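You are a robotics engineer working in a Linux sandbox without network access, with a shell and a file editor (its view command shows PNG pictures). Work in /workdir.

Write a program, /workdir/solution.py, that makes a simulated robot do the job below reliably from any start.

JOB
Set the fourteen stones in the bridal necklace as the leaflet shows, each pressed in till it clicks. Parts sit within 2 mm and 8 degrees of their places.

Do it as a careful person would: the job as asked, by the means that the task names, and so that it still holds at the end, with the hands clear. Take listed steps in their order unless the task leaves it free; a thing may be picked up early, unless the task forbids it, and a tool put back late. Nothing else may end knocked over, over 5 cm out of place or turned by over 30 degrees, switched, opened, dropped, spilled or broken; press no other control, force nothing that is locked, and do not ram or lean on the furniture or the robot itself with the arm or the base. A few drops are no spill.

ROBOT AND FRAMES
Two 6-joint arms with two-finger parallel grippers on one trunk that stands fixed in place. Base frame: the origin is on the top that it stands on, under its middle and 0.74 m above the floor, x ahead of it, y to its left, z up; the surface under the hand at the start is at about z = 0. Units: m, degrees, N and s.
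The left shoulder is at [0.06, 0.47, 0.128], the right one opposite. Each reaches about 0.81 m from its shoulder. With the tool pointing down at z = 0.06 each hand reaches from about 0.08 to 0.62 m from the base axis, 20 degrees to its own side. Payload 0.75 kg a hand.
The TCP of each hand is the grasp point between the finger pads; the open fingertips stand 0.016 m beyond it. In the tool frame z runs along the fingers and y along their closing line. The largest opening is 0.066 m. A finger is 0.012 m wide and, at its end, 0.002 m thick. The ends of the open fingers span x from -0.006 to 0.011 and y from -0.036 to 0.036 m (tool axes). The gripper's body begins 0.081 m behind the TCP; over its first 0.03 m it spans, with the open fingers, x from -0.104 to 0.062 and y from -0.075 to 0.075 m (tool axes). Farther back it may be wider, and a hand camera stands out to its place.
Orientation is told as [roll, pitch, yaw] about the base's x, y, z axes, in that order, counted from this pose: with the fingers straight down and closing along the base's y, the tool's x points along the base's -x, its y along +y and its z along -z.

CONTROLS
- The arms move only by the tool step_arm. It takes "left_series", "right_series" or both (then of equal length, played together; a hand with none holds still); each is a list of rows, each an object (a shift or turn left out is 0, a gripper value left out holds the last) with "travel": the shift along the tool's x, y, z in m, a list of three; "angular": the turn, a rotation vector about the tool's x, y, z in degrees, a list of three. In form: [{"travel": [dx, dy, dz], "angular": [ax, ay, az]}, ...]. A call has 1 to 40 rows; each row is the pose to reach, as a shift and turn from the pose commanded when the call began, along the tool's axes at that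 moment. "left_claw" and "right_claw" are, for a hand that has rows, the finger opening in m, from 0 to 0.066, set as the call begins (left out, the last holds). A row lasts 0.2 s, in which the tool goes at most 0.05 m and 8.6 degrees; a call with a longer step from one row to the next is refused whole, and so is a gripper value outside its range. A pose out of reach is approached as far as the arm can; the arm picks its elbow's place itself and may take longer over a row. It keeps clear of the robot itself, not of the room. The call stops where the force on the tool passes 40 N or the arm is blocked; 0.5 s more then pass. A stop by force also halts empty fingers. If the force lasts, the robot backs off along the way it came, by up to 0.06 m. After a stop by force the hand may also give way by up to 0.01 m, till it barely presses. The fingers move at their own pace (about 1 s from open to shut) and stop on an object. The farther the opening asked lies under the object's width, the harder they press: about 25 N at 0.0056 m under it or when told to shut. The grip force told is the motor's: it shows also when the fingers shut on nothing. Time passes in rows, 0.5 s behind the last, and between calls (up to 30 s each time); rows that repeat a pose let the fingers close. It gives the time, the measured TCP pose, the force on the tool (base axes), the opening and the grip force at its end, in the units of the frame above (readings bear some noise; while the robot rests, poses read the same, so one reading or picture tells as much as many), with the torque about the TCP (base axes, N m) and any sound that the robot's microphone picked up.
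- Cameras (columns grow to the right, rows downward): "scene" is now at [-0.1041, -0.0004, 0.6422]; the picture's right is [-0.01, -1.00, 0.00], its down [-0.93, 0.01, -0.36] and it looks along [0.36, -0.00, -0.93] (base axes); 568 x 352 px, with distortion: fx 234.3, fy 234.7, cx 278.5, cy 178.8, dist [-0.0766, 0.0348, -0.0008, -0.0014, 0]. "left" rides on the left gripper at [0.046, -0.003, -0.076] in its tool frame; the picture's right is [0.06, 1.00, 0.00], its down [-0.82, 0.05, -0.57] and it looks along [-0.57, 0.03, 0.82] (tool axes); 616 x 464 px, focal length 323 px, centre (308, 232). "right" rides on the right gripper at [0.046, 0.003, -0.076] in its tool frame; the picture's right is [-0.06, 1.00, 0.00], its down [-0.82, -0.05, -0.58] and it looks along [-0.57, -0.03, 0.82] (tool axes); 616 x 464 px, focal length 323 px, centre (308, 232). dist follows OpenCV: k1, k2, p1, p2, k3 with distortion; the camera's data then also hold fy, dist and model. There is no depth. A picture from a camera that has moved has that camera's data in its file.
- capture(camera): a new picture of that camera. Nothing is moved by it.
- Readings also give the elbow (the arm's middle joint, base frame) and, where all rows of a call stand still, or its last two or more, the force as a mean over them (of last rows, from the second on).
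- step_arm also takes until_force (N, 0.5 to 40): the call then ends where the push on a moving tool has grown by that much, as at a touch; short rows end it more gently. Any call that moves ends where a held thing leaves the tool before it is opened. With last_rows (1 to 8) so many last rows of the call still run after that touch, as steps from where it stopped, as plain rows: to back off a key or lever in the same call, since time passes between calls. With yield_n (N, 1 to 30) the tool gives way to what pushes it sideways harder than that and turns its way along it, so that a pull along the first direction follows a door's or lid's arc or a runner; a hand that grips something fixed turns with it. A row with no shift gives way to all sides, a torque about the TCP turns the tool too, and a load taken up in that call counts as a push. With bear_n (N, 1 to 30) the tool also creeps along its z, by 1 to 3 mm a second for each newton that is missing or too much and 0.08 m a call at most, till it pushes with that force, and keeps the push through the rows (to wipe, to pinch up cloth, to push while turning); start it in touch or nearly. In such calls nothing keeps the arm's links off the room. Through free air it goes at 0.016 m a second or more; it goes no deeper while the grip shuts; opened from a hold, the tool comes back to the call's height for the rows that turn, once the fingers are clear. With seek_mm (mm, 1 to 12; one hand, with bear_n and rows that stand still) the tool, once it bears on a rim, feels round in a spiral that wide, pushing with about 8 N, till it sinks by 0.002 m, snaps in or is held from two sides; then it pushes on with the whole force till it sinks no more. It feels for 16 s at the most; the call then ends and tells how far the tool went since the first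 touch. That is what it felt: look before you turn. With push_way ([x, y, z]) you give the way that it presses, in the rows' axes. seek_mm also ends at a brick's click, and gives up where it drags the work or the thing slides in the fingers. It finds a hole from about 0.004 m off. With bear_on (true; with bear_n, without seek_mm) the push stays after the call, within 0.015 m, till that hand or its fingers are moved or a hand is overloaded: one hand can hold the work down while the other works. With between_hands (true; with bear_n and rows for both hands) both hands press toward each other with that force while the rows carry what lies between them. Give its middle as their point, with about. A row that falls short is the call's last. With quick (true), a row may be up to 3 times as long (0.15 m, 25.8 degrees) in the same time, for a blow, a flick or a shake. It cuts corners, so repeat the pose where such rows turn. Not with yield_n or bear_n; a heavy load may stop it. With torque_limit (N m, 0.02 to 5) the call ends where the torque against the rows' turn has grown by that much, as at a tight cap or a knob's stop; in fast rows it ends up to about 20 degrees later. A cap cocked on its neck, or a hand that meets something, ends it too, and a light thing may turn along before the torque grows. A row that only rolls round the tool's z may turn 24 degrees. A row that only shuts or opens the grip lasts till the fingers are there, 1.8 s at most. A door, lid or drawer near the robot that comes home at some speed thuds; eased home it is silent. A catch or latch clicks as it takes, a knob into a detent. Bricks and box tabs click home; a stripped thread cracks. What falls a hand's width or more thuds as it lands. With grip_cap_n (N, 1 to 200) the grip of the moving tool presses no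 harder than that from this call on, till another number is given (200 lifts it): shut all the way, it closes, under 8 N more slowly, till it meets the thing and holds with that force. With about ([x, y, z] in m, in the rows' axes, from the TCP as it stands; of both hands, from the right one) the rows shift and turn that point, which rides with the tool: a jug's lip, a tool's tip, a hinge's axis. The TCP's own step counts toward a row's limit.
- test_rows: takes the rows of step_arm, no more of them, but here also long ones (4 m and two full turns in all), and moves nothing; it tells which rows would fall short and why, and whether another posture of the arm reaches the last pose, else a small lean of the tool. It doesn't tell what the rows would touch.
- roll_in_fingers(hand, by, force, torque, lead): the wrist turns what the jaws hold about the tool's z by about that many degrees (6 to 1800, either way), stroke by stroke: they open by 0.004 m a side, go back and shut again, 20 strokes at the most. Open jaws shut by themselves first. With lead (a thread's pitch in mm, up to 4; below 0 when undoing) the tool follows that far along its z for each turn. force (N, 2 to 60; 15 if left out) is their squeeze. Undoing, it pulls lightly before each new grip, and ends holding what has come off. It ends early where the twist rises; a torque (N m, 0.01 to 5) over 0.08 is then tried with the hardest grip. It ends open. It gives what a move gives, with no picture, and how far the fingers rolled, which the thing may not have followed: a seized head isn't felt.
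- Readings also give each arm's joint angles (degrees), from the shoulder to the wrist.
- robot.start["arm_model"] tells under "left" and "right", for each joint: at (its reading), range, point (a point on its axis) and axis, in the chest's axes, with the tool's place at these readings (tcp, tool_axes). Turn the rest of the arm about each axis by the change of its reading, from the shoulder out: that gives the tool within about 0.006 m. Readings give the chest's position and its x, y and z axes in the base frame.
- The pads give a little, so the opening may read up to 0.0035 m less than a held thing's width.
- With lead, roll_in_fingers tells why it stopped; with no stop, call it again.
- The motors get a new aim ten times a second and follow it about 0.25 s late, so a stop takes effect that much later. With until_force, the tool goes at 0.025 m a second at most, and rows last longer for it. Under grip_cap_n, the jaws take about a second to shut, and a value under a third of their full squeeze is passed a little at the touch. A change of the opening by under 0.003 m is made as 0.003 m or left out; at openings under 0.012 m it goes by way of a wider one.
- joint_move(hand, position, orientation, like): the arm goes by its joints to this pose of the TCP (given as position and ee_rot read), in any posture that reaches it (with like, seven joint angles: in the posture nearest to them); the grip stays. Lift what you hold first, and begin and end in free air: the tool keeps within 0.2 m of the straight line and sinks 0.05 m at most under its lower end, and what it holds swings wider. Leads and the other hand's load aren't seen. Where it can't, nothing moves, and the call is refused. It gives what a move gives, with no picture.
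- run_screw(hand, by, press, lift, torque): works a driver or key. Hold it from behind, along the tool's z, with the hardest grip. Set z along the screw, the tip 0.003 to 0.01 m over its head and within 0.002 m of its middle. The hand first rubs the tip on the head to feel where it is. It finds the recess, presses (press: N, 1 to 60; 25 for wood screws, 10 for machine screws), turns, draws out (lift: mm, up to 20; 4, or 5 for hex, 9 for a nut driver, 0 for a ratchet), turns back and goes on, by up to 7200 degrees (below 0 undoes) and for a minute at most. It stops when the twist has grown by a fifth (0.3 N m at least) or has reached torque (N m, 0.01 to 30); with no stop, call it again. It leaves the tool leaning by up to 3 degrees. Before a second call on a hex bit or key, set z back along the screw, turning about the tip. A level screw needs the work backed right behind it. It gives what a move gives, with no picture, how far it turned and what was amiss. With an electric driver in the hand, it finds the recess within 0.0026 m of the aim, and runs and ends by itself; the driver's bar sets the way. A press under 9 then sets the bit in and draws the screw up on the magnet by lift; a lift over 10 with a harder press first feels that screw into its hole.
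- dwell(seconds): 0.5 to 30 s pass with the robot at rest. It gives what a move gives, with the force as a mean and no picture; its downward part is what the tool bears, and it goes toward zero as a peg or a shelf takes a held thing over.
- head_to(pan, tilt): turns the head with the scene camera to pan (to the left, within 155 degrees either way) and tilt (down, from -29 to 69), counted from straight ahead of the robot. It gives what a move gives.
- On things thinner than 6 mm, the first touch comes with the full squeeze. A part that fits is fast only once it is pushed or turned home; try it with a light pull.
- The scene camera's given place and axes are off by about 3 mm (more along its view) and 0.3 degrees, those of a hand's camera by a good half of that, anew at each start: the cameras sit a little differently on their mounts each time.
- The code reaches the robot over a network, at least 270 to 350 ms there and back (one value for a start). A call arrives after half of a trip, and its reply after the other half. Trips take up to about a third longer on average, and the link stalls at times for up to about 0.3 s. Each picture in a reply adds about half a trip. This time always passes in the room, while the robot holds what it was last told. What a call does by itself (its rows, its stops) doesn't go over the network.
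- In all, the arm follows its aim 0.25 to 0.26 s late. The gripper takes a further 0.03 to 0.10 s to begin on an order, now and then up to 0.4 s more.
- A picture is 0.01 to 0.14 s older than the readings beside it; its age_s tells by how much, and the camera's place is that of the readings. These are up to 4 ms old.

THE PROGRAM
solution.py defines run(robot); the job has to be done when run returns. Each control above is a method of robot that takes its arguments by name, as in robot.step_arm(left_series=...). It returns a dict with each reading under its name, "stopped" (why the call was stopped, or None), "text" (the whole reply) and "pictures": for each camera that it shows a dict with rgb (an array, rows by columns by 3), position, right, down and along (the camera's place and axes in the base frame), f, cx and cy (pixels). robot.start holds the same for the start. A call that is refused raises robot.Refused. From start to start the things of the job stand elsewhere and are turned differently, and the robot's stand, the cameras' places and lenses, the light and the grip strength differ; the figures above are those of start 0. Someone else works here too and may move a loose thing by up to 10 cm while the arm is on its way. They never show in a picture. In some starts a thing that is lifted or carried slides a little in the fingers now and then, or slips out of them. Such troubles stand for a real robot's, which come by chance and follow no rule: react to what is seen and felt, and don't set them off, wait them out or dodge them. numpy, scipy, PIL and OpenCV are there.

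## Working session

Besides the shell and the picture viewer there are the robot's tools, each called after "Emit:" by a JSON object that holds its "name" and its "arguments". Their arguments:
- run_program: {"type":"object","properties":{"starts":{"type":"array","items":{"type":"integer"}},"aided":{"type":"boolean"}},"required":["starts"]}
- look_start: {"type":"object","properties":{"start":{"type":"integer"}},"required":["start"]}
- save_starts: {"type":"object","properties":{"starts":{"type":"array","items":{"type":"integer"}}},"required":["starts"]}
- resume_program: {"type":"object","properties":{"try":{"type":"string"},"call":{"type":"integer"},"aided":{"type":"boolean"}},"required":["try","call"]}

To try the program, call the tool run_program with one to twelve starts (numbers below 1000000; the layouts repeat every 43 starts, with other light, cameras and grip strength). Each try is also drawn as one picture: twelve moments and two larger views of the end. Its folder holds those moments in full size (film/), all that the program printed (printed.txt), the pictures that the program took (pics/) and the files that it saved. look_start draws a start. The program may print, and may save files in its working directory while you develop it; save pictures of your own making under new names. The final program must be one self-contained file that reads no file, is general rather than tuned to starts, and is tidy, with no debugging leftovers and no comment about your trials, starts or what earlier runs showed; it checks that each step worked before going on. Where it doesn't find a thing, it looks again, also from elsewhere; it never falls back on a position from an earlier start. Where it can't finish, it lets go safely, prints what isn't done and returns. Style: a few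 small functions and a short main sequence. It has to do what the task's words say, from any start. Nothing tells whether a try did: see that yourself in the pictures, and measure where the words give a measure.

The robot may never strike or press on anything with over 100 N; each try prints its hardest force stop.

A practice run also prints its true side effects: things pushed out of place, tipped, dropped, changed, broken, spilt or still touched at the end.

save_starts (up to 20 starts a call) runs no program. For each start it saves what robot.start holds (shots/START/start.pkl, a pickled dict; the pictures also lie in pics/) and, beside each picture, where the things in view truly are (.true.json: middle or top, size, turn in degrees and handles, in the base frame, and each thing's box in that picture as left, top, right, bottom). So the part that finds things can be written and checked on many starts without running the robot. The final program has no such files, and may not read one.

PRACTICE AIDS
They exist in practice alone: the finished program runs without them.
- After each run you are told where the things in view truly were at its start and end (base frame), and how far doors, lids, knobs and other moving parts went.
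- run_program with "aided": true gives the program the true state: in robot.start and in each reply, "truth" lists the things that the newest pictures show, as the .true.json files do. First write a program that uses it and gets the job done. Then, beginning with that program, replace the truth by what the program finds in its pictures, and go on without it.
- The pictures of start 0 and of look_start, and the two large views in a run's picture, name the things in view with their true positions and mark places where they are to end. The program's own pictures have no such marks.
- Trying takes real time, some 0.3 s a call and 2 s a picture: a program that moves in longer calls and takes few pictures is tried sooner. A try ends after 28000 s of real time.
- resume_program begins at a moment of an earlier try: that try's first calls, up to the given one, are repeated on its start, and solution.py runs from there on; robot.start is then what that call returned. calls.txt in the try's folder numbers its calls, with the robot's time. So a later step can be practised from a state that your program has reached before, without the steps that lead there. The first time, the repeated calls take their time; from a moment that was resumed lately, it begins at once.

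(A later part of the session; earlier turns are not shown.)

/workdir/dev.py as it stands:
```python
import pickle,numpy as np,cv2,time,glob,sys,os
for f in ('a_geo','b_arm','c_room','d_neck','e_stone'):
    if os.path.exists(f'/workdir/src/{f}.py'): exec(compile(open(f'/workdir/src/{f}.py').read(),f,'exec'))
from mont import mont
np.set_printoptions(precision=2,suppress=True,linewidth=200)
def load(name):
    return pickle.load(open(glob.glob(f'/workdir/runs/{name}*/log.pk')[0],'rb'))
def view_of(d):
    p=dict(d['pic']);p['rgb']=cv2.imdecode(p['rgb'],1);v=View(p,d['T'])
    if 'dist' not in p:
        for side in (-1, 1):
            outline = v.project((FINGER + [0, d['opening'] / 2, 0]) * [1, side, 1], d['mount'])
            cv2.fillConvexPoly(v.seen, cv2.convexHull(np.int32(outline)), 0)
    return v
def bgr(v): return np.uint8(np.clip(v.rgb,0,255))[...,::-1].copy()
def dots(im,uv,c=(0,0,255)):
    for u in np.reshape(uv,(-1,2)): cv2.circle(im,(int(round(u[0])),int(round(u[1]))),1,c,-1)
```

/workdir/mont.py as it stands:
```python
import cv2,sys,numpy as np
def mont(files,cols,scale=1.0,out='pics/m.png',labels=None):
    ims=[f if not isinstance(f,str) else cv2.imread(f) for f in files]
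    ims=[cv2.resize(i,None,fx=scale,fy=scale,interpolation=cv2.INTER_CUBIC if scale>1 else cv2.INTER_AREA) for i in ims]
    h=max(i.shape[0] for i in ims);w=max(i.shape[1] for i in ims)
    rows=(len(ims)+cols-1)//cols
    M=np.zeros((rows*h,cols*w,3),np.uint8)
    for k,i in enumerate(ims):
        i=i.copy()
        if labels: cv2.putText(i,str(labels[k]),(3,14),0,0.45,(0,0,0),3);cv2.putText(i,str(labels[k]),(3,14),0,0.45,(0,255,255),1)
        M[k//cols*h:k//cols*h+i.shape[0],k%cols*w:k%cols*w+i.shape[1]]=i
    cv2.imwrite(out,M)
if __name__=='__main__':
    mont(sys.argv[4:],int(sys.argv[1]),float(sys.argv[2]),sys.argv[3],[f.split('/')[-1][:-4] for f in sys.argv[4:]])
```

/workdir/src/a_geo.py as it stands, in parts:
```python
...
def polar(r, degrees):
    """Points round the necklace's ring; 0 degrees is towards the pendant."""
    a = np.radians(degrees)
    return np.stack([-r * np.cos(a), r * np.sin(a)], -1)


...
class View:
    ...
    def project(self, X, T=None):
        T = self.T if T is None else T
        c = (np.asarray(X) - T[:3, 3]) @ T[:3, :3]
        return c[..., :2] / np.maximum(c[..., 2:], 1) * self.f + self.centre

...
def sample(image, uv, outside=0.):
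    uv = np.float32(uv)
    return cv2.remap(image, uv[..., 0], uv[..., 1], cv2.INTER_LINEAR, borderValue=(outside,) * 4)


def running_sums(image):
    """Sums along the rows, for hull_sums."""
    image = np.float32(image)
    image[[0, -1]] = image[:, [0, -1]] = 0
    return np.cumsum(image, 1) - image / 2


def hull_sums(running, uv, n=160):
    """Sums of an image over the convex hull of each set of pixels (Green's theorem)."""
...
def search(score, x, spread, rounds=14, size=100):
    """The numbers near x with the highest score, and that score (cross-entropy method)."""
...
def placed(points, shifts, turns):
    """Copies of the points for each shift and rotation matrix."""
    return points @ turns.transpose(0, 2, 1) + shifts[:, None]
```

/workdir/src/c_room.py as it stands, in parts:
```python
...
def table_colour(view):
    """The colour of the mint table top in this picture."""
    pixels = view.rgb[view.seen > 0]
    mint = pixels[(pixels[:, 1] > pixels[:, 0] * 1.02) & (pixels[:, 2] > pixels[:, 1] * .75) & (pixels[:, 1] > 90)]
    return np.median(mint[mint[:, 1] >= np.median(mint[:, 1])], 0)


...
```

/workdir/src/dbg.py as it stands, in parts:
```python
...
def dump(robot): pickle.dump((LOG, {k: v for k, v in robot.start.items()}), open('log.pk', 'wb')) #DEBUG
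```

Emit:
{"name": "run_program", "arguments": {"starts": [74,2,32,37,21,0], "aided": true}}

```text
start 74: the program ran to its end; ended at 326 s after 153 calls; force stops 0; side effects: none; picture: runs/017_start74/film.png
truly, at the start (base frame, m): green square stone middle [0.432, -0.145, 0.006], turned -109.0 degrees; blue square stone middle [0.17, 0.38, 0.012], turned -145.0 degrees; blue square stone middle [0.313, 0.369, 0.012], turned 88.0 degrees; white pearl stone middle [0.152, -0.15, 0.006], turned -43.0 degrees; white pearl stone middle [0.382, -0.153, 0.007], turned -37.0 degrees; white pearl stone middle [0.218, 0.253, 0.012], turned -166.0 degrees; white pearl stone middle [0.37, 0.197, 0.006], turned 136.0 degrees; pink round stone middle [0.199, -0.292, 0.006], turned 101.0 degrees; pink round stone middle [0.07, -0.16, 0.006], turned 103.0 degrees; red oval stone middle [0.314, -0.126, 0.008], turned -48.0 degrees; red oval stone middle [0.381, 0.262, 0.007], turned -70.0 degrees; red oval stone middle [0.388, -0.275, 0.012], turned -45.0 degrees; red oval stone middle [0.466, 0.222, 0.006], turned -48.0 degrees; green pear stone middle [0.178, 0.011, 0.006], turned 94.0 degrees; bridal necklace middle [0.323, 0.02, 0.015], turned -90.0 degrees; bead mat middle [0.326, -0.257, 0.003], turned -79.0 degrees
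truly, at the end (base frame, m): green square stone middle [0.432, -0.145, 0.006], turned -109.0 degrees; blue square stone middle [0.17, 0.38, 0.012], turned -145.0 degrees; blue square stone middle [0.313, 0.369, 0.012], turned 88.0 degrees; white pearl stone middle [0.152, -0.15, 0.006], turned -43.0 degrees; white pearl stone middle [0.382, -0.153, 0.007], turned -37.0 degrees; white pearl stone middle [0.218, 0.253, 0.012], turned -166.0 degrees; white pearl stone middle [0.37, 0.197, 0.006], turned 136.0 degrees; pink round stone middle [0.199, -0.292, 0.006], turned 101.0 degrees; pink round stone middle [0.07, -0.16, 0.006], turned 103.0 degrees; red oval stone middle [0.314, -0.126, 0.008], turned -48.0 degrees; red oval stone middle [0.381, 0.262, 0.007], turned -70.0 degrees; red oval stone middle [0.388, -0.275, 0.012], turned -45.0 degrees; red oval stone middle [0.472, 0.13, 0.006], turned -44.0 degrees; green pear stone middle [0.178, 0.011, 0.006], turned 94.0 degrees; bead mat middle [0.256, 0.314, 0.003], turned -84.0 degrees; roller ball middle [0.24, 0.545, 0.018], turned 0.0 degrees
True [369.1   21.75] [517.24  10.87]
cal left 7 [ 1.76 -0.05  0.07 -3.75 -0.47 -2.2   0.79  0.91 -0.89  1.58 -1.04 -0.3 ] 1.9
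cal right 7 [ 0.2  -0.44  0.66  0.55 -0.5  -2.84 -0.86  1.4  -0.83  0.43 -0.33  0.66] 2.8

start 2: the program ran to its end; ended at 319 s after 150 calls; force stops 0; side effects: none; picture: runs/017_start2/film.png
truly, at the start (base frame, m): green square stone middle [0.306, -0.281, 0.012], turned -161.0 degrees; blue square stone middle [0.151, -0.046, 0.006], turned -79.0 degrees; blue square stone middle [0.186, 0.392, 0.006], turned -146.0 degrees; white pearl stone middle [0.208, -0.213, 0.006], turned 35.0 degrees; white pearl stone middle [0.108, -0.06, 0.006], turned 1.0 degrees; white pearl stone middle [0.139, 0.056, 0.006], turned -157.0 degrees; white pearl stone middle [0.24, 0.162, 0.007], turned 107.0 degrees; pink round stone middle [0.168, -0.24, 0.006], turned 125.0 degrees; pink round stone middle [0.152, -0.114, 0.006], turned -45.0 degrees; red oval stone middle [0.099, -0.229, 0.006], turned 77.0 degrees; red oval stone middle [0.154, 0.329, 0.006], turned 50.0 degrees; red oval stone middle [0.256, -0.192, 0.006], turned -95.0 degrees; red oval stone middle [0.232, 0.206, 0.01], turned -49.0 degrees; green pear stone middle [0.335, -0.18, 0.011], turned -163.0 degrees; bridal necklace middle [0.323, -0.03, 0.015], turned -90.0 degrees; bead mat middle [0.292, -0.298, 0.003], turned -86.0 degrees
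truly, at the end (base frame, m): green square stone middle [0.306, -0.281, 0.012], turned -161.0 degrees; blue square stone middle [0.151, -0.046, 0.006], turned -79.0 degrees; blue square stone middle [0.186, 0.392, 0.006], turned -146.0 degrees; white pearl stone middle [0.208, -0.213, 0.006], turned 35.0 degrees; white pearl stone middle [0.108, -0.06, 0.006], turned 1.0 degrees; white pearl stone middle [0.139, 0.056, 0.006], turned -157.0 degrees; white pearl stone middle [0.186, 0.175, 0.007], turned 64.0 degrees; pink round stone middle [0.168, -0.24, 0.006], turned 125.0 degrees; pink round stone middle [0.152, -0.114, 0.006], turned -45.0 degrees; red oval stone middle [0.099, -0.229, 0.006], turned 77.0 degrees; red oval stone middle [0.154, 0.329, 0.006], turned 50.0 degrees; red oval stone middle [0.256, -0.192, 0.006], turned -95.0 degrees; red oval stone middle [0.232, 0.206, 0.01], turned -49.0 degrees; green pear stone middle [0.335, -0.18, 0.011], turned -163.0 degrees; roller ball middle [0.24, 0.495, 0.018], turned 0.0 degrees; roller ball middle [0.24, 0.535, 0.018], turned 0.0 degrees
True [373.11 -32.14] [513.42  -7.02]
cal left 7 [ 0.12 -0.31  0.29 -0.32  0.27 -2.28  2.04 -0.68 -1.13 -1.72  3.33  0.12] 1.8
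cal right 7 [-1.68 -0.72  0.86  4.47 -0.4  -1.45 -0.99 -0.89 -0.55  0.85  2.5  -0.14] 2.2

start 32: the program ran to its end; ended at 324 s after 152 calls; force stops 0; side effects: none; picture: runs/017_start32/film.png
truly, at the start (base frame, m): green square stone middle [0.424, -0.201, 0.006], turned -156.0 degrees; blue square stone middle [0.357, 0.362, 0.006], turned 33.0 degrees; blue square stone middle [0.42, 0.184, 0.006], turned -174.0 degrees; white pearl stone middle [0.353, -0.356, 0.007], turned 8.0 degrees; white pearl stone middle [0.438, -0.251, 0.006], turned 123.0 degrees; white pearl stone middle [0.436, 0.24, 0.006], turned 92.0 degrees; white pearl stone middle [0.058, 0.169, 0.006], turned -21.0 degrees; pink round stone middle [0.091, -0.315, 0.006], turned -2.0 degrees; pink round stone middle [0.08, -0.26, 0.006], turned 90.0 degrees; red oval stone middle [0.263, -0.183, 0.007], turned 96.0 degrees; red oval stone middle [0.173, 0.05, 0.006], turned 104.0 degrees; red oval stone middle [0.283, -0.409, 0.006], turned 30.0 degrees; red oval stone middle [0.224, 0.266, 0.012], turned 77.0 degrees; green pear stone middle [0.33, -0.185, 0.011], turned -44.0 degrees; bridal necklace middle [0.323, -0.03, 0.015], turned -90.0 degrees; bead mat middle [0.287, -0.277, 0.003], turned -79.0 degrees
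truly, at the end (base frame, m): green square stone middle [0.424, -0.201, 0.006], turned -156.0 degrees; blue square stone middle [0.357, 0.362, 0.006], turned 33.0 degrees; blue square stone middle [0.42, 0.184, 0.006], turned -174.0 degrees; white pearl stone middle [0.353, -0.356, 0.007], turned 8.0 degrees; white pearl stone middle [0.438, -0.251, 0.006], turned 123.0 degrees; white pearl stone middle [0.436, 0.24, 0.006], turned 92.0 degrees; white pearl stone middle [0.058, 0.169, 0.006], turned -21.0 degrees; pink round stone middle [0.091, -0.315, 0.006], turned -2.0 degrees; pink round stone middle [0.08, -0.26, 0.006], turned 90.0 degrees; red oval stone middle [0.263, -0.183, 0.007], turned 96.0 degrees; red oval stone middle [0.173, 0.05, 0.006], turned 104.0 degrees; red oval stone middle [0.283, -0.409, 0.006], turned 30.0 degrees; red oval stone middle [0.224, 0.266, 0.012], turned 77.0 degrees; green pear stone middle [0.33, -0.185, 0.011], turned -44.0 degrees; roller ball middle [0.24, 0.495, 0.018], turned 0.0 degrees; roller ball middle [0.24, 0.535, 0.018], turned 0.0 degrees
True [373.93 -31.48] [502.74  10.23]
cal left 7 [ 0.44  0.55 -0.77 -1.77  1.22 -0.44  0.65 -0.98 -1.89 -1.34  2.84  0.04] 3.2
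cal right 7 [-0.36 -0.28  0.2   0.98 -0.52  2.89  0.05  0.21 -1.95  0.74  1.45 -0.09] 2.1

start 37: the program ran to its end; ended at 294 s after 149 calls; force stops 0; side effects: none; picture: runs/017_start37/film.png
truly, at the start (base frame, m): green square stone middle [0.069, -0.15, 0.006], turned 130.0 degrees; blue square stone middle [0.1, -0.042, 0.006], turned -27.0 degrees; blue square stone middle [0.353, 0.179, 0.006], turned -117.0 degrees; white pearl stone middle [0.413, -0.427, 0.006], turned -8.0 degrees; white pearl stone middle [0.359, -0.303, 0.007], turned 91.0 degrees; white pearl stone middle [0.138, -0.115, 0.006], turned -122.0 degrees; white pearl stone middle [0.083, 0.132, 0.007], turned -6.0 degrees; pink round stone middle [0.303, -0.374, 0.012], turned 51.0 degrees; pink round stone middle [0.214, -0.392, 0.012], turned -15.0 degrees; red oval stone middle [0.1, -0.313, 0.006], turned 39.0 degrees; red oval stone middle [0.147, 0.15, 0.012], turned -6.0 degrees; red oval stone middle [0.276, -0.275, 0.012], turned -132.0 degrees; red oval stone middle [0.206, 0.36, 0.006], turned -31.0 degrees; green pear stone middle [0.378, -0.282, 0.006], turned 132.0 degrees; gold attar cap middle [0.31, 0.53, 0.017], turned 0.0 degrees; bead mat middle [0.238, -0.323, 0.003], turned -90.0 degrees
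truly, at the end (base frame, m): green square stone middle [0.069, -0.15, 0.006], turned 130.0 degrees; blue square stone middle [0.1, -0.042, 0.006], turned -27.0 degrees; blue square stone middle [0.408, 0.142, 0.006], turned -107.0 degrees; white pearl stone middle [0.413, -0.427, 0.006], turned -8.0 degrees; white pearl stone middle [0.359, -0.303, 0.007], turned 91.0 degrees; white pearl stone middle [0.138, -0.115, 0.006], turned -122.0 degrees; white pearl stone middle [0.083, 0.132, 0.007], turned -6.0 degrees; pink round stone middle [0.303, -0.374, 0.012], turned 51.0 degrees; pink round stone middle [0.214, -0.392, 0.012], turned -15.0 degrees; red oval stone middle [0.1, -0.313, 0.006], turned 39.0 degrees; red oval stone middle [0.147, 0.15, 0.012], turned -6.0 degrees; red oval stone middle [0.276, -0.275, 0.012], turned -132.0 degrees; red oval stone middle [0.206, 0.36, 0.006], turned -31.0 degrees; green pear stone middle [0.378, -0.282, 0.006], turned 132.0 degrees; roller ball middle [0.19, 0.445, 0.018], turned 0.0 degrees; roller ball middle [0.19, 0.485, 0.018], turned 0.0 degrees
True [318.7  -75.99] [461.21  -5.91]
cal left 7 [ 0.44 -0.27  0.29  0.51 -1.66  3.08  1.02  0.56 -6.16  2.94 -7.69 -1.12] 4.1
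cal right 7 [-0.4  -0.61  1.09  2.51 -0.43 -3.54  0.72 -0.36 -1.65 -0.47 -1.97  0.71] 2.7

start 21: the program ran to its end; ended at 333 s after 152 calls; force stops 0; side effects: none; picture: runs/017_start21/film.png
truly, at the start (base frame, m): green square stone middle [0.145, -0.281, 0.007], turned 180.0 degrees; blue square stone middle [0.352, 0.175, 0.006], turned 86.0 degrees; blue square stone middle [0.279, 0.239, 0.012], turned 46.0 degrees; white pearl stone middle [0.099, -0.29, 0.006], turned 105.0 degrees; white pearl stone middle [0.17, -0.398, 0.006], turned -62.0 degrees; white pearl stone middle [0.05, 0.149, 0.006], turned 169.0 degrees; white pearl stone middle [0.144, 0.135, 0.006], turned -101.0 degrees; pink round stone middle [0.248, -0.223, 0.012], turned -9.0 degrees; pink round stone middle [0.482, -0.279, 0.006], turned 133.0 degrees; red oval stone middle [0.331, -0.172, 0.01], turned 73.0 degrees; red oval stone middle [0.085, -0.018, 0.006], turned -134.0 degrees; red oval stone middle [0.401, -0.243, 0.006], turned -26.0 degrees; red oval stone middle [0.33, 0.24, 0.011], turned 84.0 degrees; green pear stone middle [0.048, -0.112, 0.006], turned 110.0 degrees; bridal necklace middle [0.273, 0.02, 0.015], turned -90.0 degrees; leaflet middle [0.536, 0.015, 0.133], turned -92.0 degrees
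truly, at the end (base frame, m): green square stone middle [0.145, -0.281, 0.007], turned 180.0 degrees; blue square stone middle [0.352, 0.175, 0.006], turned 86.0 degrees; blue square stone middle [0.279, 0.239, 0.012], turned 46.0 degrees; white pearl stone middle [0.099, -0.29, 0.006], turned 105.0 degrees; white pearl stone middle [0.17, -0.398, 0.006], turned -62.0 degrees; white pearl stone middle [0.05, 0.149, 0.006], turned 169.0 degrees; white pearl stone middle [0.144, 0.135, 0.006], turned -101.0 degrees; pink round stone middle [0.248, -0.223, 0.012], turned -9.0 degrees; pink round stone middle [0.482, -0.279, 0.006], turned 133.0 degrees; red oval stone middle [0.331, -0.172, 0.01], turned 73.0 degrees; red oval stone middle [0.085, -0.018, 0.006], turned -134.0 degrees; red oval stone middle [0.401, -0.243, 0.006], turned -26.0 degrees; red oval stone middle [0.33, 0.24, 0.011], turned 84.0 degrees; green pear stone middle [0.048, -0.112, 0.006], turned 110.0 degrees; bead mat middle [0.243, 0.275, 0.003], turned -90.0 degrees; roller ball middle [0.19, 0.545, 0.018], turned 0.0 degrees
True [321.54  17.33] [449.13  14.93]
cal left 7 [ 1.87  0.05  0.31 -4.05 -0.9  -1.85  2.56 -0.43 -4.63 -0.4   4.56 -0.71] 3.1
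cal right 7 [ 1.23 -0.02  0.25 -3.08 -0.68 -0.31 -1.27  0.9   1.97  0.57  0.2   0.16] 2.0
   call 93 stopped in row 24 (right hand): the arm was blocked (upper arm on something outside); the commanded pose is now the measured one None
   call 99 stopped in row 15 (right hand): the arm was blocked (upper arm on something outside); the commanded pose is now the measured one None
   call 104 stopped in row 3 (right hand): the arm was blocked (upper arm on something outside); the commanded pose is now the measured one None

start 0: the program ran to its end; ended at 310 s after 148 calls; force stops 1, the hardest at 82 N; side effects: none; picture: runs/017_start0/film.png
truly, at the start (base frame, m): green square stone middle [0.083, -0.333, 0.006], turned 137.0 degrees; blue square stone middle [0.353, 0.232, 0.012], turned -170.0 degrees; blue square stone middle [0.151, 0.378, 0.006], turned 114.0 degrees; white pearl stone middle [0.216, -0.288, 0.006], turned 180.0 degrees; white pearl stone middle [0.417, -0.175, 0.006], turned -2.0 degrees; white pearl stone middle [0.205, 0.375, 0.006], turned 145.0 degrees; white pearl stone middle [0.115, 0.055, 0.006], turned -139.0 degrees; pink round stone middle [0.251, -0.156, 0.006], turned 133.0 degrees; pink round stone middle [0.06, -0.1, 0.006], turned 158.0 degrees; red oval stone middle [0.108, -0.09, 0.006], turned -63.0 degrees; red oval stone middle [0.338, 0.165, 0.007], turned 18.0 degrees; red oval stone middle [0.325, -0.124, 0.006], turned 47.0 degrees; red oval stone middle [0.07, 0.236, 0.006], turned -120.0 degrees; green pear stone middle [0.263, -0.372, 0.01], turned 79.0 degrees; bridal necklace middle [0.273, 0.02, 0.015], turned -90.0 degrees; leaflet middle [0.541, -0.016, 0.133], turned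 -89.0 degrees
truly, at the end (base frame, m): green square stone middle [0.083, -0.333, 0.006], turned 137.0 degrees; blue square stone middle [0.353, 0.232, 0.012], turned -170.0 degrees; blue square stone middle [0.151, 0.378, 0.006], turned 114.0 degrees; white pearl stone middle [0.205, 0.375, 0.006], turned 145.0 degrees; white pearl stone middle [0.115, 0.055, 0.006], turned -139.0 degrees; pink round stone middle [0.06, -0.1, 0.006], turned 158.0 degrees; red oval stone middle [0.108, -0.09, 0.006], turned -63.0 degrees; red oval stone middle [0.325, -0.124, 0.006], turned 47.0 degrees; red oval stone middle [0.07, 0.236, 0.006], turned -120.0 degrees; green pear stone middle [0.263, -0.372, 0.01], turned 79.0 degrees; bead mat middle [0.319, -0.279, 0.003], turned -83.0 degrees; roller ball middle [0.19, 0.545, 0.018], turned 0.0 degrees; bead mat middle [0.281, 0.258, 0.003], turned -91.0 degrees; roller ball middle [0.19, 0.585, 0.018], turned 0.0 degrees; gold attar cap middle [0.31, 0.63, 0.017], turned 0.0 degrees; gold attar cap middle [0.255, 0.63, 0.017], turned 0.0 degrees
True [324.94  23.7 ] [462.08 -15.45]
cal left 7 [-0.5  -0.38  0.65  1.38 -1.23 -0.05  0.67 -0.81  0.63  0.52 -3.23  0.75] 1.5
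   call 47 stopped in row 5 (left hand): the force on the tool passed its limit at 82 N (the readings are from after the stop); the commanded pose is now the measured one None
cal right 7 [ 0.77 -0.16  0.09 -1.54 -0.92  3.36  0.45 -0.11 -3.22 -0.35 -4.38  0.99] 2.1
   call 97 stopped in row 13 (right hand): the arm was blocked (upper arm on something outside); the commanded pose is now the measured one None
```

```bash
ls -la --time-style=full-iso /workdir/runs/017*/log.pk; df -h /workdir | tail -1
```

```text
-rw-r--r-- 1 agent agent 23999602 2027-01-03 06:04:09.719138135 +0000 /workdir/runs/017_start0/log.pk
-rw-r--r-- 1 agent agent 22637591 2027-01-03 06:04:20.975138673 +0000 /workdir/runs/017_start2/log.pk
-rw-r--r-- 1 agent agent 21711160 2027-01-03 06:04:26.079138917 +0000 /workdir/runs/017_start21/log.pk
-rw-r--r-- 1 agent agent 20050912 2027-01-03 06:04:17.295138497 +0000 /workdir/runs/017_start32/log.pk
-rw-r--r-- 1 agent agent 21982368 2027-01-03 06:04:13.455138314 +0000 /workdir/runs/017_start37/log.pk
-rw-r--r-- 1 agent agent 21890135 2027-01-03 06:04:16.447138457 +0000 /workdir/runs/017_start74/log.pk
/dev/vda        252G  2.3G   79G   3% /
```

```bash
cd /workdir && cat > t4.py <<'E'
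from dev import *
import re
for name,ns in (('017_start0',(47,97)),('017_start21',(93,99,104))):
    L,S=load(name)
    for n in ns:
        for d in L:
            if n-3<=d['n']<=n+1:
                print(name,d['n'],d['tag'],d['tool'][:3,3],'q',d['q'].round(),d['force'],re.search(d['side']+r'_elbow: (.*)',d['text']).group(1),'goal',d['goal'][:3,3] if 'goal' in d else '',d['stone']['name'] if 'stone' in d else '')
        print()
for name in ('017_start0','017_start21','017_start37','017_start2','017_start32','017_start74','016_start14'):
    L,S=load(name)
    e=np.array([eval(re.search(r'right_elbow: (.*)',d['text']).group(1)) for d in L]);print(name,'min elbow y',e[e[:,1].argmin()])
E
python3 t4.py; sed -n '44,50p' runs/017_start0/calls.txt | cut -c1-300
```

```text
017_start0 46 over [209.74 373.35  39.24] q [ 33. -21. 150.  -1.  52. -13.] [ 2.6 -0.9  0.4] [0.0159, 0.498, 0.4291] goal [206.77 373.23  93.  ] white pearl stone
017_start0 47 land [207.16 369.4   16.01] q [ 33. -18. 153.   1.  43. -13.] [-0.7 -0.6  2.8] [0.0318, 0.4889, 0.4319] goal [206.77 373.23  33.  ] 

017_start0 94 survey [ 262.29 -131.88  228.13] q [  59.    7.   81.    1.   93. -123.] [-1.7 -3.  -3. ] [0.11, -0.387, 0.4181] goal  
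017_start0 96 survey [ 283.78 -326.11  232.4 ] q [  32.  -18.  108.    1.   91. -151.] [1.5 2.4 1.2] [0.0322, -0.4881, 0.4321] goal  
017_start0 98 over [ 194.09 -335.45  160.24] q [ 46. -23. 127.   0.  88. -80.] [-1.3 -1.8 -0.7] [0.0161, -0.515, 0.4269] goal [  85.11 -325.11   91.12] green square stone

017_start21 90 survey [ 261.31 -132.97  229.4 ] q [  58.    7.   81.    3.   93. -120.] [-2.  -3.3 -1.9] [0.1101, -0.39, 0.4187] goal  
017_start21 92 survey [ 281.31 -328.51  230.76] q [  31.  -18.  108.    3.   90. -147.] [1.5 1.9 0.9] [0.0278, -0.4902, 0.4318] goal  
017_start21 94 over [ 216.37 -312.41  150.23] q [ 44. -24. 128.   3.  76.  15.] [-0.9 -0.8 -0.7] [0.012, -0.5168, 0.426] goal [ 145.65 -283.41   94.  ] green square stone

017_start21 97 pre [ 145.   -282.41   35.34] q [ 64. -15. 146.   3.  50. 141.] [-0.7  0.8  1.3] [0.052, -0.4858, 0.433] goal [ 145.65 -283.41   34.  ] green square stone
017_start21 100 over [ 140.18 -290.78   84.79] q [ 65. -22. 141.   3.  64.  97.] [ 0.9 -0.4  0. ] [0.035, -0.5241, 0.428] goal [  99.  -287.5   93. ] white pearl stone

017_start21 101 land [  99.56 -288.38   33.04] q [ 76. -18. 150.   3.  49. -12.] [-0.1  0.7  1.3] [0.051, -0.507, 0.4309] goal [  99.  -287.5   33. ] 
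017_start21 103 pre [  99.38 -288.07   32.46] q [ 77. -18. 150.   3.  49. -12.] [-0.9  0.1  0.9] [0.0509, -0.507, 0.4321] goal [  99.  -287.5   33. ] white pearl stone

017_start0 min elbow y [ 0.02 -0.52  0.43]
017_start21 min elbow y [ 0.04 -0.52  0.43]
017_start37 min elbow y [-0.02 -0.51  0.42]
017_start2 min elbow y [ 0.03 -0.49  0.43]
017_start32 min elbow y [ 0.06 -0.52  0.43]
017_start74 min elbow y [ 0.04 -0.5   0.43]
016_start14 min elbow y [ 0.06 -0.49  0.43]
44 88.6 s step_arm
45 91.1 s step_arm
46 91.5 s capture
47 93.8 s step_arm
48 96.6 s step_arm
49 97.0 s capture
50 98.8 s step_arm
```

```bash
cd /workdir && cat > t4.py <<'E'
from dev import *
import re
L,S=load('017_start0')
for d in L:
    if 36<=d['n']<=52: print(d['n'],d['tag'],d['tool'][:3,3],'q',d['q'].round(1),'cmd',d['command'].round(1),'lag',d['lag'].round(1),'goal',d['goal'][:3,3] if 'goal' in d else '',[l for l in d['text'].split('\n') if not l.startswith(('left_','right_','chest','head','time'))])
for name in ('017_start0','017_start21','017_start37','017_start2','017_start32','017_start74','016_start14'):
    L,S=load(name)
    for d in L:
        t=[l for l in d['text'].split('\n') if not l.startswith(('left_','right_','chest','head','time')) and 'short' in l]
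        if t: print(name,d['n'],d['tag'],d['tool'][:3,3],d['q'].round(),t)
    E=np.array([d['tool'][:3,3]-d['goal'][:3,3] for d in L if d['tag']=='pre']);print(name,'pre err',np.abs(E).max(0),np.median(np.abs(E),0))
E
python3 t4.py
```

```text
37 pre [354.09 228.33  40.22] q [ 39.8  14.2 109.   -1.2  57.6 -35.6] cmd [ 39.7  14.9 109.2  -2.1  57.7 -35.4] lag [-0.2  0.7  0.2 -0.8  0.1  0.3] goal [353.65 229.59  39.  ] ["left joints allow a turn about the tool's z of: [140.0, -210.0]"]
40 over [165.8  373.85  85.68] q [ 32.2 -12.3 137.7   6.2  84.5  12. ] cmd [ 31.7 -12.9 138.3   5.9  85.6  13.7] lag [-0.2  0.7  0.2 -0.8  0.1  0.3] goal [161.3  375.24  89.47] ["left hand out of reach, approached as far as the arm can: row 16 (row 16: the arm would meet the robot's body; short by 0.004 m and 1.0 degrees)", "left joints allow a turn about the tool's z of: [90.0, 0.0]"]
41 land [165.82 373.05  28.01] q [ 32.2  -3.3 142.7   7.   69.9  10.7] cmd [ 31.7  -3.  143.5   6.5  70.7  11.5] lag [-0.4  0.4  0.7 -0.5  0.4  0.7] goal [161.3  375.24  29.47] ["left joints allow a turn about the tool's z of: [70.0, -10.0]"]
43 pre [161.76 376.17  35.1 ] q [ 32.   -4.7 142.8   6.8  72.2  10.7] cmd [ 31.5  -3.3 143.9   6.8  71.1  12. ] lag [-0.5  1.3  1.1 -0.1 -0.3  1.2] goal [161.3  375.24  29.47] ["left hand out of reach, approached as far as the arm can: row 1 (row 1: the arm would meet the robot's body; short by 0.01 m and 1.0 degrees)", "left joints allow a turn about the tool's z of: [50.0, 0.0]"]
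46 over [209.74 373.35  39.24] q [ 32.7 -21.1 150.1  -0.7  51.8 -13.1] cmd [ 33.4 -28.  144.8  -1.5  66.2 -10.3] lag [-0.5  1.3  1.1 -0.1 -0.3  1.2] goal [206.77 373.23  93.  ] ["left joints allow a turn about the tool's z of: [160.0, -190.0]"]
47 land [207.16 369.4   16.01] q [ 33.4 -17.6 153.5   0.7  43.4 -12.6] cmd [ 33.4 -17.6 153.5   0.7  43.4 -12.6] lag [-0.5  1.3  1.1 -0.1 -0.3  1.2] goal [206.77 373.23  33.  ] ["left joints allow a turn about the tool's z of: [160.0, -180.0]", 'stops so far: 1, the hardest at 82 N', 'stopped in row 5 (left hand): the force on the tool passed its limit at 82 N (the readings are from after the stop); the commanded pose is now the measured one']
49 pre [201.65 377.77  29.41] q [ 33.6 -19.9 151.7  -1.4  50.8 -10.2] cmd [ 33.4 -19.  152.2  -1.5  49.9 -10.3] lag [-0.2  0.9  0.6 -0.1 -0.6 -0. ] goal [206.77 373.23  33.  ] ["left joints allow a turn about the tool's z of: [160.0, -180.0]", 'stops so far: 1, the hardest at 82 N']
52 over [121.95  60.76  82.24] q [82.1 17.2 95.3 -1.8 70.4 66.8] cmd [82.4 17.2 95.  -1.5 69.6 67.1] lag [-0.2  0.9  0.6 -0.1 -0.6 -0. ] goal [117.41  54.35  93.  ] ["left joints allow a turn about the tool's z of: [240.0, -100.0]", 'stops so far: 1, the hardest at 82 N']
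017_start0 40 over [165.8  373.85  85.68] [ 32. -12. 138.   6.  85.  12.] ["left hand out of reach, approached as far as the arm can: row 16 (row 16: the arm would meet the robot's body; short by 0.004 m and 1.0 degrees)"]
017_start0 43 pre [161.76 376.17  35.1 ] [ 32.  -5. 143.   7.  72.  11.] ["left hand out of reach, approached as far as the arm can: row 1 (row 1: the arm would meet the robot's body; short by 0.01 m and 1.0 degrees)"]
017_start0 pre err [5.12 4.54 5.62] [0.45 1.06 0.67]
017_start21 pre err [1.83 2.17 1.35] [0.41 0.76 0.47]
017_start37 pre err [1.45 1.51 1.63] [0.49 0.51 0.56]
017_start2 pre err [1.32 1.39 1.58] [0.47 0.54 0.63]
017_start32 pre err [1.4  2.46 1.13] [0.27 0.49 0.24]
017_start74 pre err [0.77 2.69 1.15] [0.37 0.69 0.37]
016_start14 pre err [1.24 1.56 1.24] [0.48 0.58 0.43]
```

```bash
cd /workdir && cat >> dev.py <<'E'
RUNS=['017_start0','017_start21','017_start37','017_start2','017_start32','017_start74','016_start14','016_start31']
def crop(v,X,half=22,size=140,im=None):
    u=v.project(X);r=half*v.f/((X-v.T[:3,3])@v.T[:3,2]);s=size/2/r
    M=np.array([[s,0,size/2-s*u[0]],[0,s,size/2-s*u[1]]])
    return cv2.warpAffine(bgr(v) if im is None else im,M,(size,size),flags=cv2.INTER_CUBIC),M
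E
cat > t5.py <<'E'
from dev import *
ims=[];lab=[]
for name in RUNS[:7]:
    L,S=load(name)
    for d in L:
        if d['tag'] in('over','pre') and d['stone']['tilt']>3:
            v=view_of(d);ims.append(crop(v,np.array(d['stone']['centre'])*1000,24,180)[0]);lab.append(f"{name[9:]} {d['stone']['name'][:8]} {d['stone']['tilt']}")
mont(ims,8,1,labels=lab)
E
python3 t5.py
```

```text
(no output)
```

View /workdir/pics/m.png

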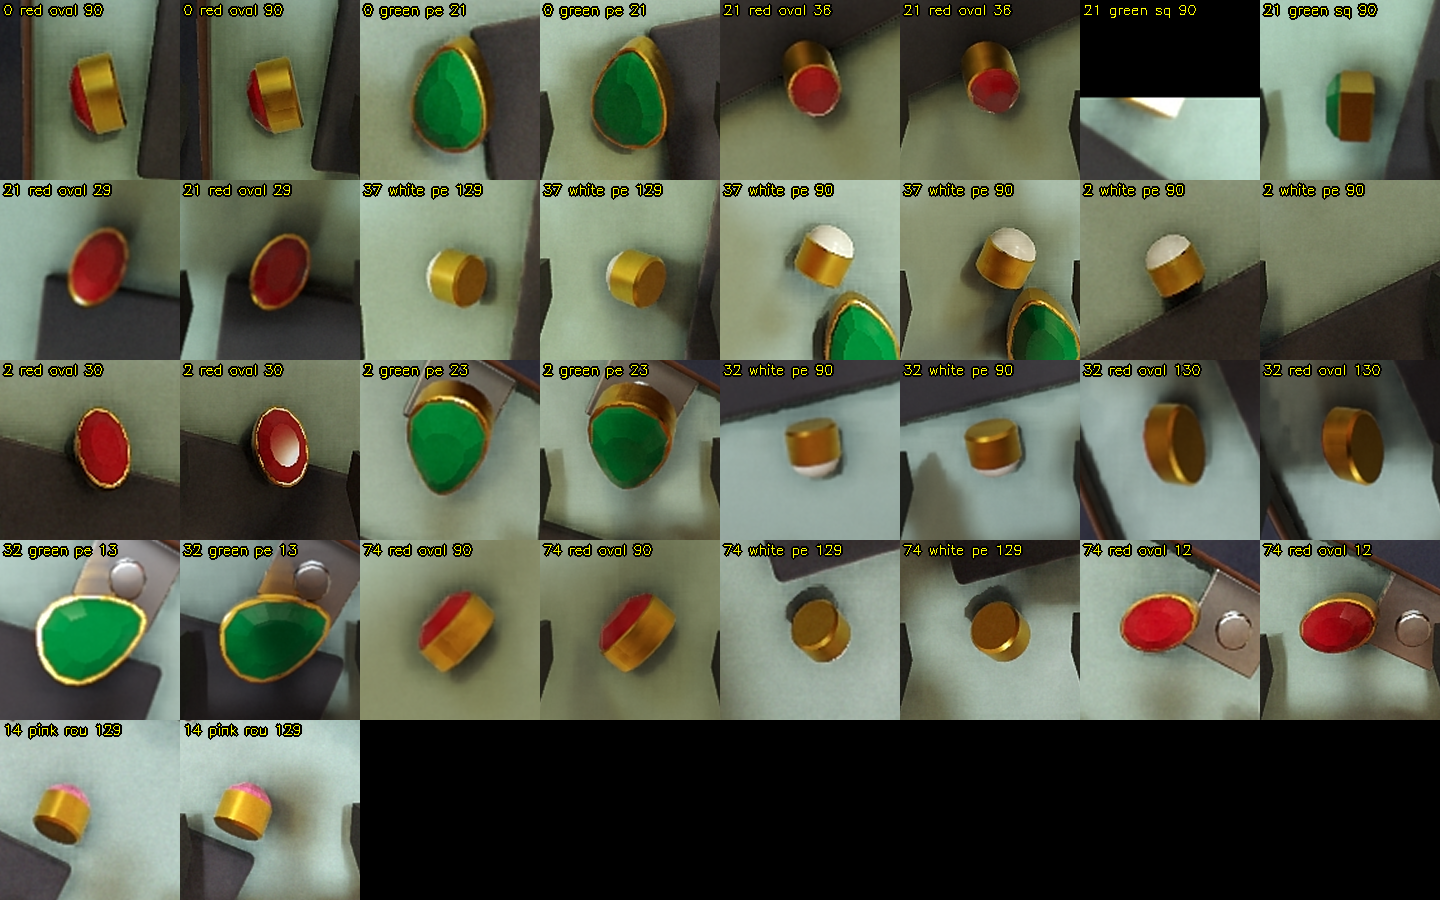

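```bash
cd /workdir && cat > t5.py <<'E'
from dev import *
ims=[];lab=[]
for name in RUNS[:7]:
    L,S=load(name)
    for d in L:
        if d['tag'] in('pre',) and d['stone']['tilt']<=3:
            v=view_of(d);ims.append((d['stone']['name'],crop(v,np.array(d['stone']['centre'])*1000,17,120)[0]))
ims.sort(key=lambda a:a[0])
mont([i[1] for i in ims],12,1)
L,S=load('017_start21')
mont([bgr(view_of(d)) for d in L if d['tag']=='survey'][:6],3,.8,'pics/m2.png')
E
python3 t5.py
```

```text
(no output)
```

View /workdir/pics/m.png

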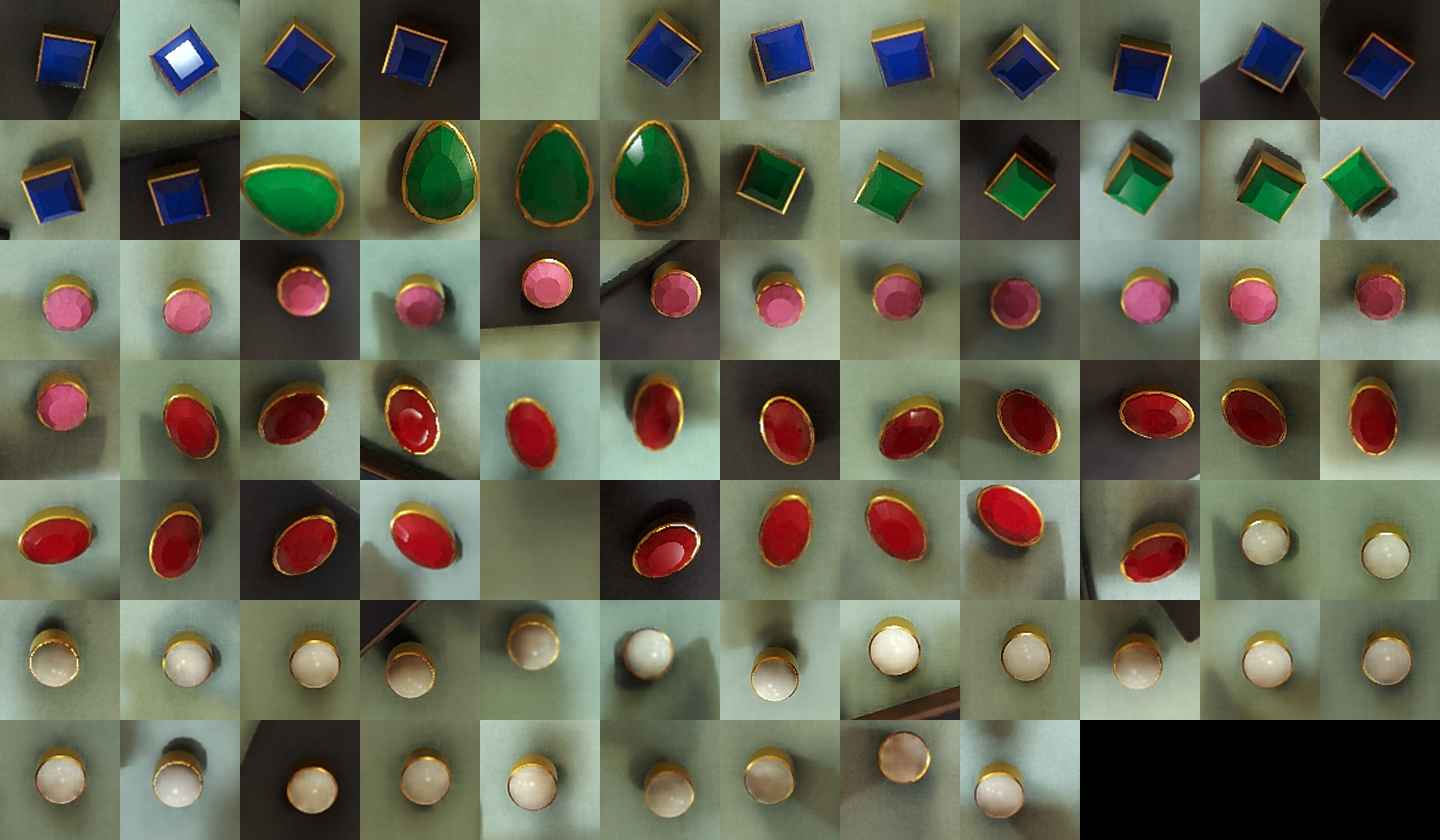

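View /workdir/pics/m2.png

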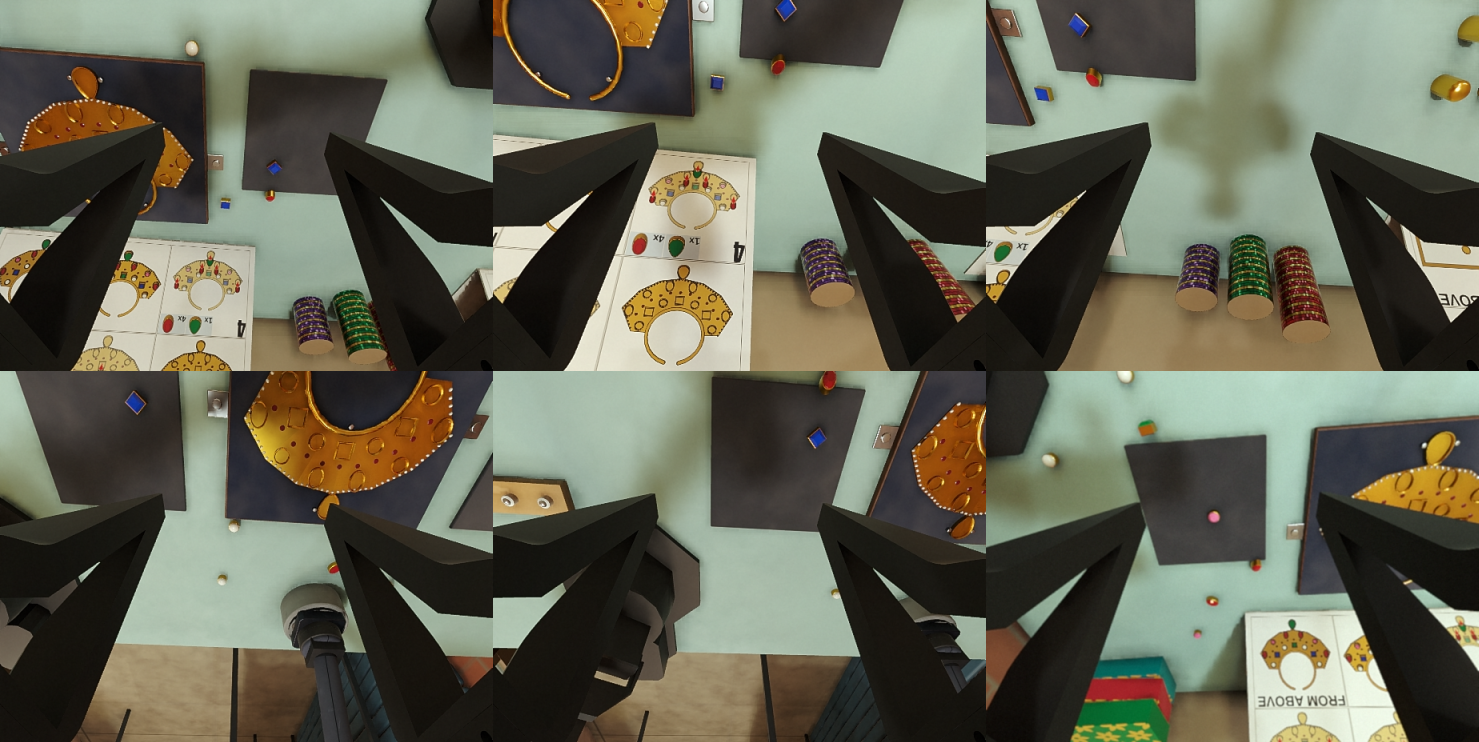

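```bash
cd /workdir && cat > src/e_stone.py <<'E'


# ---------------------------------------------------------------- stones

TABLE, DARK, GOLD, RED, BLUE, GREEN, PINK, WHITE = range(8)
KINDS = {'blue square': (BLUE, 'square'), 'green square': (GREEN, 'square'), 'pink round': (PINK, 'round'),
         'pearl': (WHITE, 'round'), 'green pear': (GREEN, 'pear'), 'red oval': (RED, 'oval')}
HEIGHT = 12.5
SHAPE = dict(k=.27, top=1.75, inset=.8, mid=.8, midz=4.6, table=.5, grow=0.)


def stone_model(shape):
    """Points on the gold collet and on the crown, from the stone's middle; x is its long axis."""
    P = SHAPE
    c, s = polar(1, np.arange(0, 360, 15)).T
    edge = {'square': np.c_[c, s] * 7 / np.maximum(abs(c), abs(s))[:, None], 'round': np.c_[c, s] * 7,
            'oval': np.c_[10.5 * c, 7 * s], 'pear': np.c_[15 * c, 10.2 * s * (1 - P['k'] * c)]}[shape]
    edge = edge * (1 + P['grow'] / edge.max(0))
    ring = lambda scale, z: np.c_[edge * scale, np.full(len(edge), z)]
    girdle = 1 - P['inset'] / edge.max(0)
    waist = (girdle + (P['table'] - girdle) * (P['midz'] - P['top']) / (6.25 - P['top'])) if shape == 'square' else P['mid'] * girdle
    return np.r_[ring(.93, -6.25), ring(1, -5.5), ring(1, P['top'])], np.r_[ring(girdle, P['top']), ring(waist, P['midz']), ring(P['table'], 6.25)]


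def stone_turns(angles):
    """Rotation matrices for rows of heading, tilt and spin."""
    return Rotation.from_euler('ZYZ', angles, degrees=True).as_matrix()


class Patch:
    """The part of a view round one stone, ready for scoring poses of that stone."""

    def __init__(self, view, middle, on_gold=False):
        self.view = view
        self.scale = view.f / ((middle - view.T[:3, 3]) @ view.T[:3, 2])
        half = int(26 * self.scale) + 2
        self.corner = np.round(view.project(middle)) - half
        uv = self.corner + np.mgrid[:2 * half, :2 * half].T
        self.chances = colour_chances(sample(view.rgb, uv) / view.white) * sample(view.seen, uv)[..., None]
        ground = self.chances[..., TABLE] + .4 * self.chances[..., DARK]
        self.collet = 0 * ground if on_gold else self.chances[..., GOLD] - ground
        self.not_crown = self.chances[..., [TABLE, DARK] + [GOLD] * on_gold].sum(2)

    def scorer(self, kind):
        """A function that gives the area (mm2) that agrees with each pose, less the area that doesn't."""
        colour, shape = KINDS[kind]
        collet, crown = stone_model(shape)
        running = running_sums(np.dstack([self.collet, self.chances[..., colour] - self.not_crown - self.collet]))

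        def score(shifts, turns):
            low, high = (self.view.project(placed(X, shifts, turns)) - self.corner for X in (collet, crown))
            whole = hull_sums(running, np.concatenate([low, high], 1))
            from_above = ((self.view.T[:3, 3] - shifts) * turns[:, :, 2]).sum(1) > 0
            part = hull_sums(running, np.where(from_above[:, None, None], high, low))[:, 1]
            return (whole[:, 0] + np.where(from_above, part, whole[:, 1] - part)) / self.scale ** 2
        return score
E
cat > t6.py <<'E'
from dev import *
import dev
def crude(n):
    r,g,b=np.moveaxis(n+.03,-1,0)
    c=np.zeros(r.shape,int);c[g<.42]=DARK
    c[(r>1.12*g)&(r<1.4*g)&(b>.8*g)&(g>.5)]=WHITE
    c[(b<.6*g)&(r>1.1*g)&(r>.25)]=GOLD
    c[(r>2.2*g)&(b>.6*g)&(b<.4*r)]=RED;c[(b>1.6*g)&(b>1.6*r)]=BLUE;c[(g>1.4*r)]=GREEN;c[(r>1.5*g)&(b>.9*g)&(b>.4*r)&(r>.4)]=PINK
    return np.eye(8,dtype=np.float32)[c]
if not hasattr(dev,'colour_chances'): dev.colour_chances=crude
NAME={'blue square stone':'blue square','green square stone':'green square','pink round stone':'pink round','white pearl stone':'pearl','green pear stone':'green pear','red oval stone':'red oval'}
def whites(L):
    return {s:np.median([table_colour(view_of(d)) for d in L if d['tag']=='survey' and d['side']==s],0) for s in set(d['side'] for d in L if d['tag']=='survey')}
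def hulls(v,kind,p,R):
    a,b=stone_model(KINDS[kind][1]);return [v.project(X@R.T+p) for X in(a,b)]
def draw(v,kind,p,R,half=20,size=140):
    im,M=crop(v,p,half,size)
    for u,c in zip(hulls(v,kind,p,R),((255,255,0),(255,255,255))):
        cv2.polylines(im,[cv2.convexHull(np.int32((u@M[:,:2].T+M[:,2])*16))],True,c,1,cv2.LINE_AA,4)
    return im
if __name__=='__main__':
    out=[];ims=[]
    for name in RUNS:
        L,S=load(name);W=whites(L)
        print(name,[table_colour(view_of(d)).round() for d in L if d['tag']=='survey'][:5])
        for i,d in enumerate(L):
            if d['tag'] not in('over','pre'): continue
            t=d['stone'];v=view_of(d);v.white=W[d['side']];p=np.array(t['centre'])*1000;kind=NAME[t['name']]
            u=v.project(p)
            if not(30<u[0]<590 and 30<u[1]<400): continue
            P=Patch(v,p);f=P.scorer(kind);best=None
            seeds=[(0,0,t['yaw']+s) for s in(90,-90)] if t['tilt']<3 else [(h,t['tilt'],s) for h in range(0,360,45) for s in (0,90,180,270)[:{'round':1,'square':1,'oval':2,'pear':4}[KINDS[kind][1]]]]
            for sd in seeds:
                g=lambda x:f(x[:,:3],stone_turns(x[:,3:]))-((x[:,2]-p[2])/1)**2
                x,s=search(g,np.r_[p,sd],[2,2,1,15*(t['tilt']>3),2*(t['tilt']>3),8 if t['tilt']<3 else 25],10 if t['tilt']>3 else 14,60)
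                if best is None or s>best[1]: best=(x,s)
            x,s=best;R=stone_turns(x[3:]);out.append(dict(run=name,i=i,kind=kind,p=x[:3],R=R,s=s,t=t,tag=d['tag'],white=v.white))
            if d['tag']=='pre': ims.append(draw(v,kind,x[:3],R,18,110))
    pickle.dump(out,open('fits.pk','wb'));mont(ims,13,1)
E
time python3 t6.py
```

```text
017_start0 [array([163., 192., 177.], dtype=float32), array([175., 207., 193.], dtype=float32), array([163., 195., 181.], dtype=float32), array([171., 200., 186.], dtype=float32), array([177., 208., 194.], dtype=float32)]
017_start21 [array([163., 183., 164.], dtype=float32), array([177., 199., 179.], dtype=float32), array([164., 184., 166.], dtype=float32), array([175., 194., 175.], dtype=float32), array([169., 188., 170.], dtype=float32)]
017_start37 [array([179., 208., 192.], dtype=float32), array([183., 213., 196.], dtype=float32), array([196., 228., 210.], dtype=float32), array([191., 219., 203.], dtype=float32), array([194., 225., 208.], dtype=float32)]
017_start2 [array([159., 177., 160.], dtype=float32), array([150., 168., 153.], dtype=float32), array([151., 169., 153.], dtype=float32), array([165., 181., 166.], dtype=float32), array([168., 186., 170.], dtype=float32)]
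017_start32 [array([186., 216., 207.], dtype=float32), array([167., 195., 188.], dtype=float32), array([159., 187., 179.], dtype=float32), array([179., 207., 199.], dtype=float32), array([192., 223., 214.], dtype=float32)]
017_start74 [array([164., 185., 170.], dtype=float32), array([178., 201., 186.], dtype=float32), array([172., 194., 179.], dtype=float32), array([164., 183., 169.], dtype=float32), array([192., 215., 199.], dtype=float32)]
016_start14 [array([159., 185., 174.], dtype=float32), array([180., 210., 198.], dtype=float32), array([150., 177., 166.], dtype=float32), array([164., 189., 178.], dtype=float32), array([173., 200., 188.], dtype=float32)]
016_start31 [array([185., 210., 194.], dtype=float32), array([193., 218., 203.], dtype=float32), array([181., 206., 192.], dtype=float32), array([211., 236., 220.], dtype=float32), array([192., 216., 201.], dtype=float32)]
real	0m29.259s
user	0m28.333s
sys	0m0.319s
```

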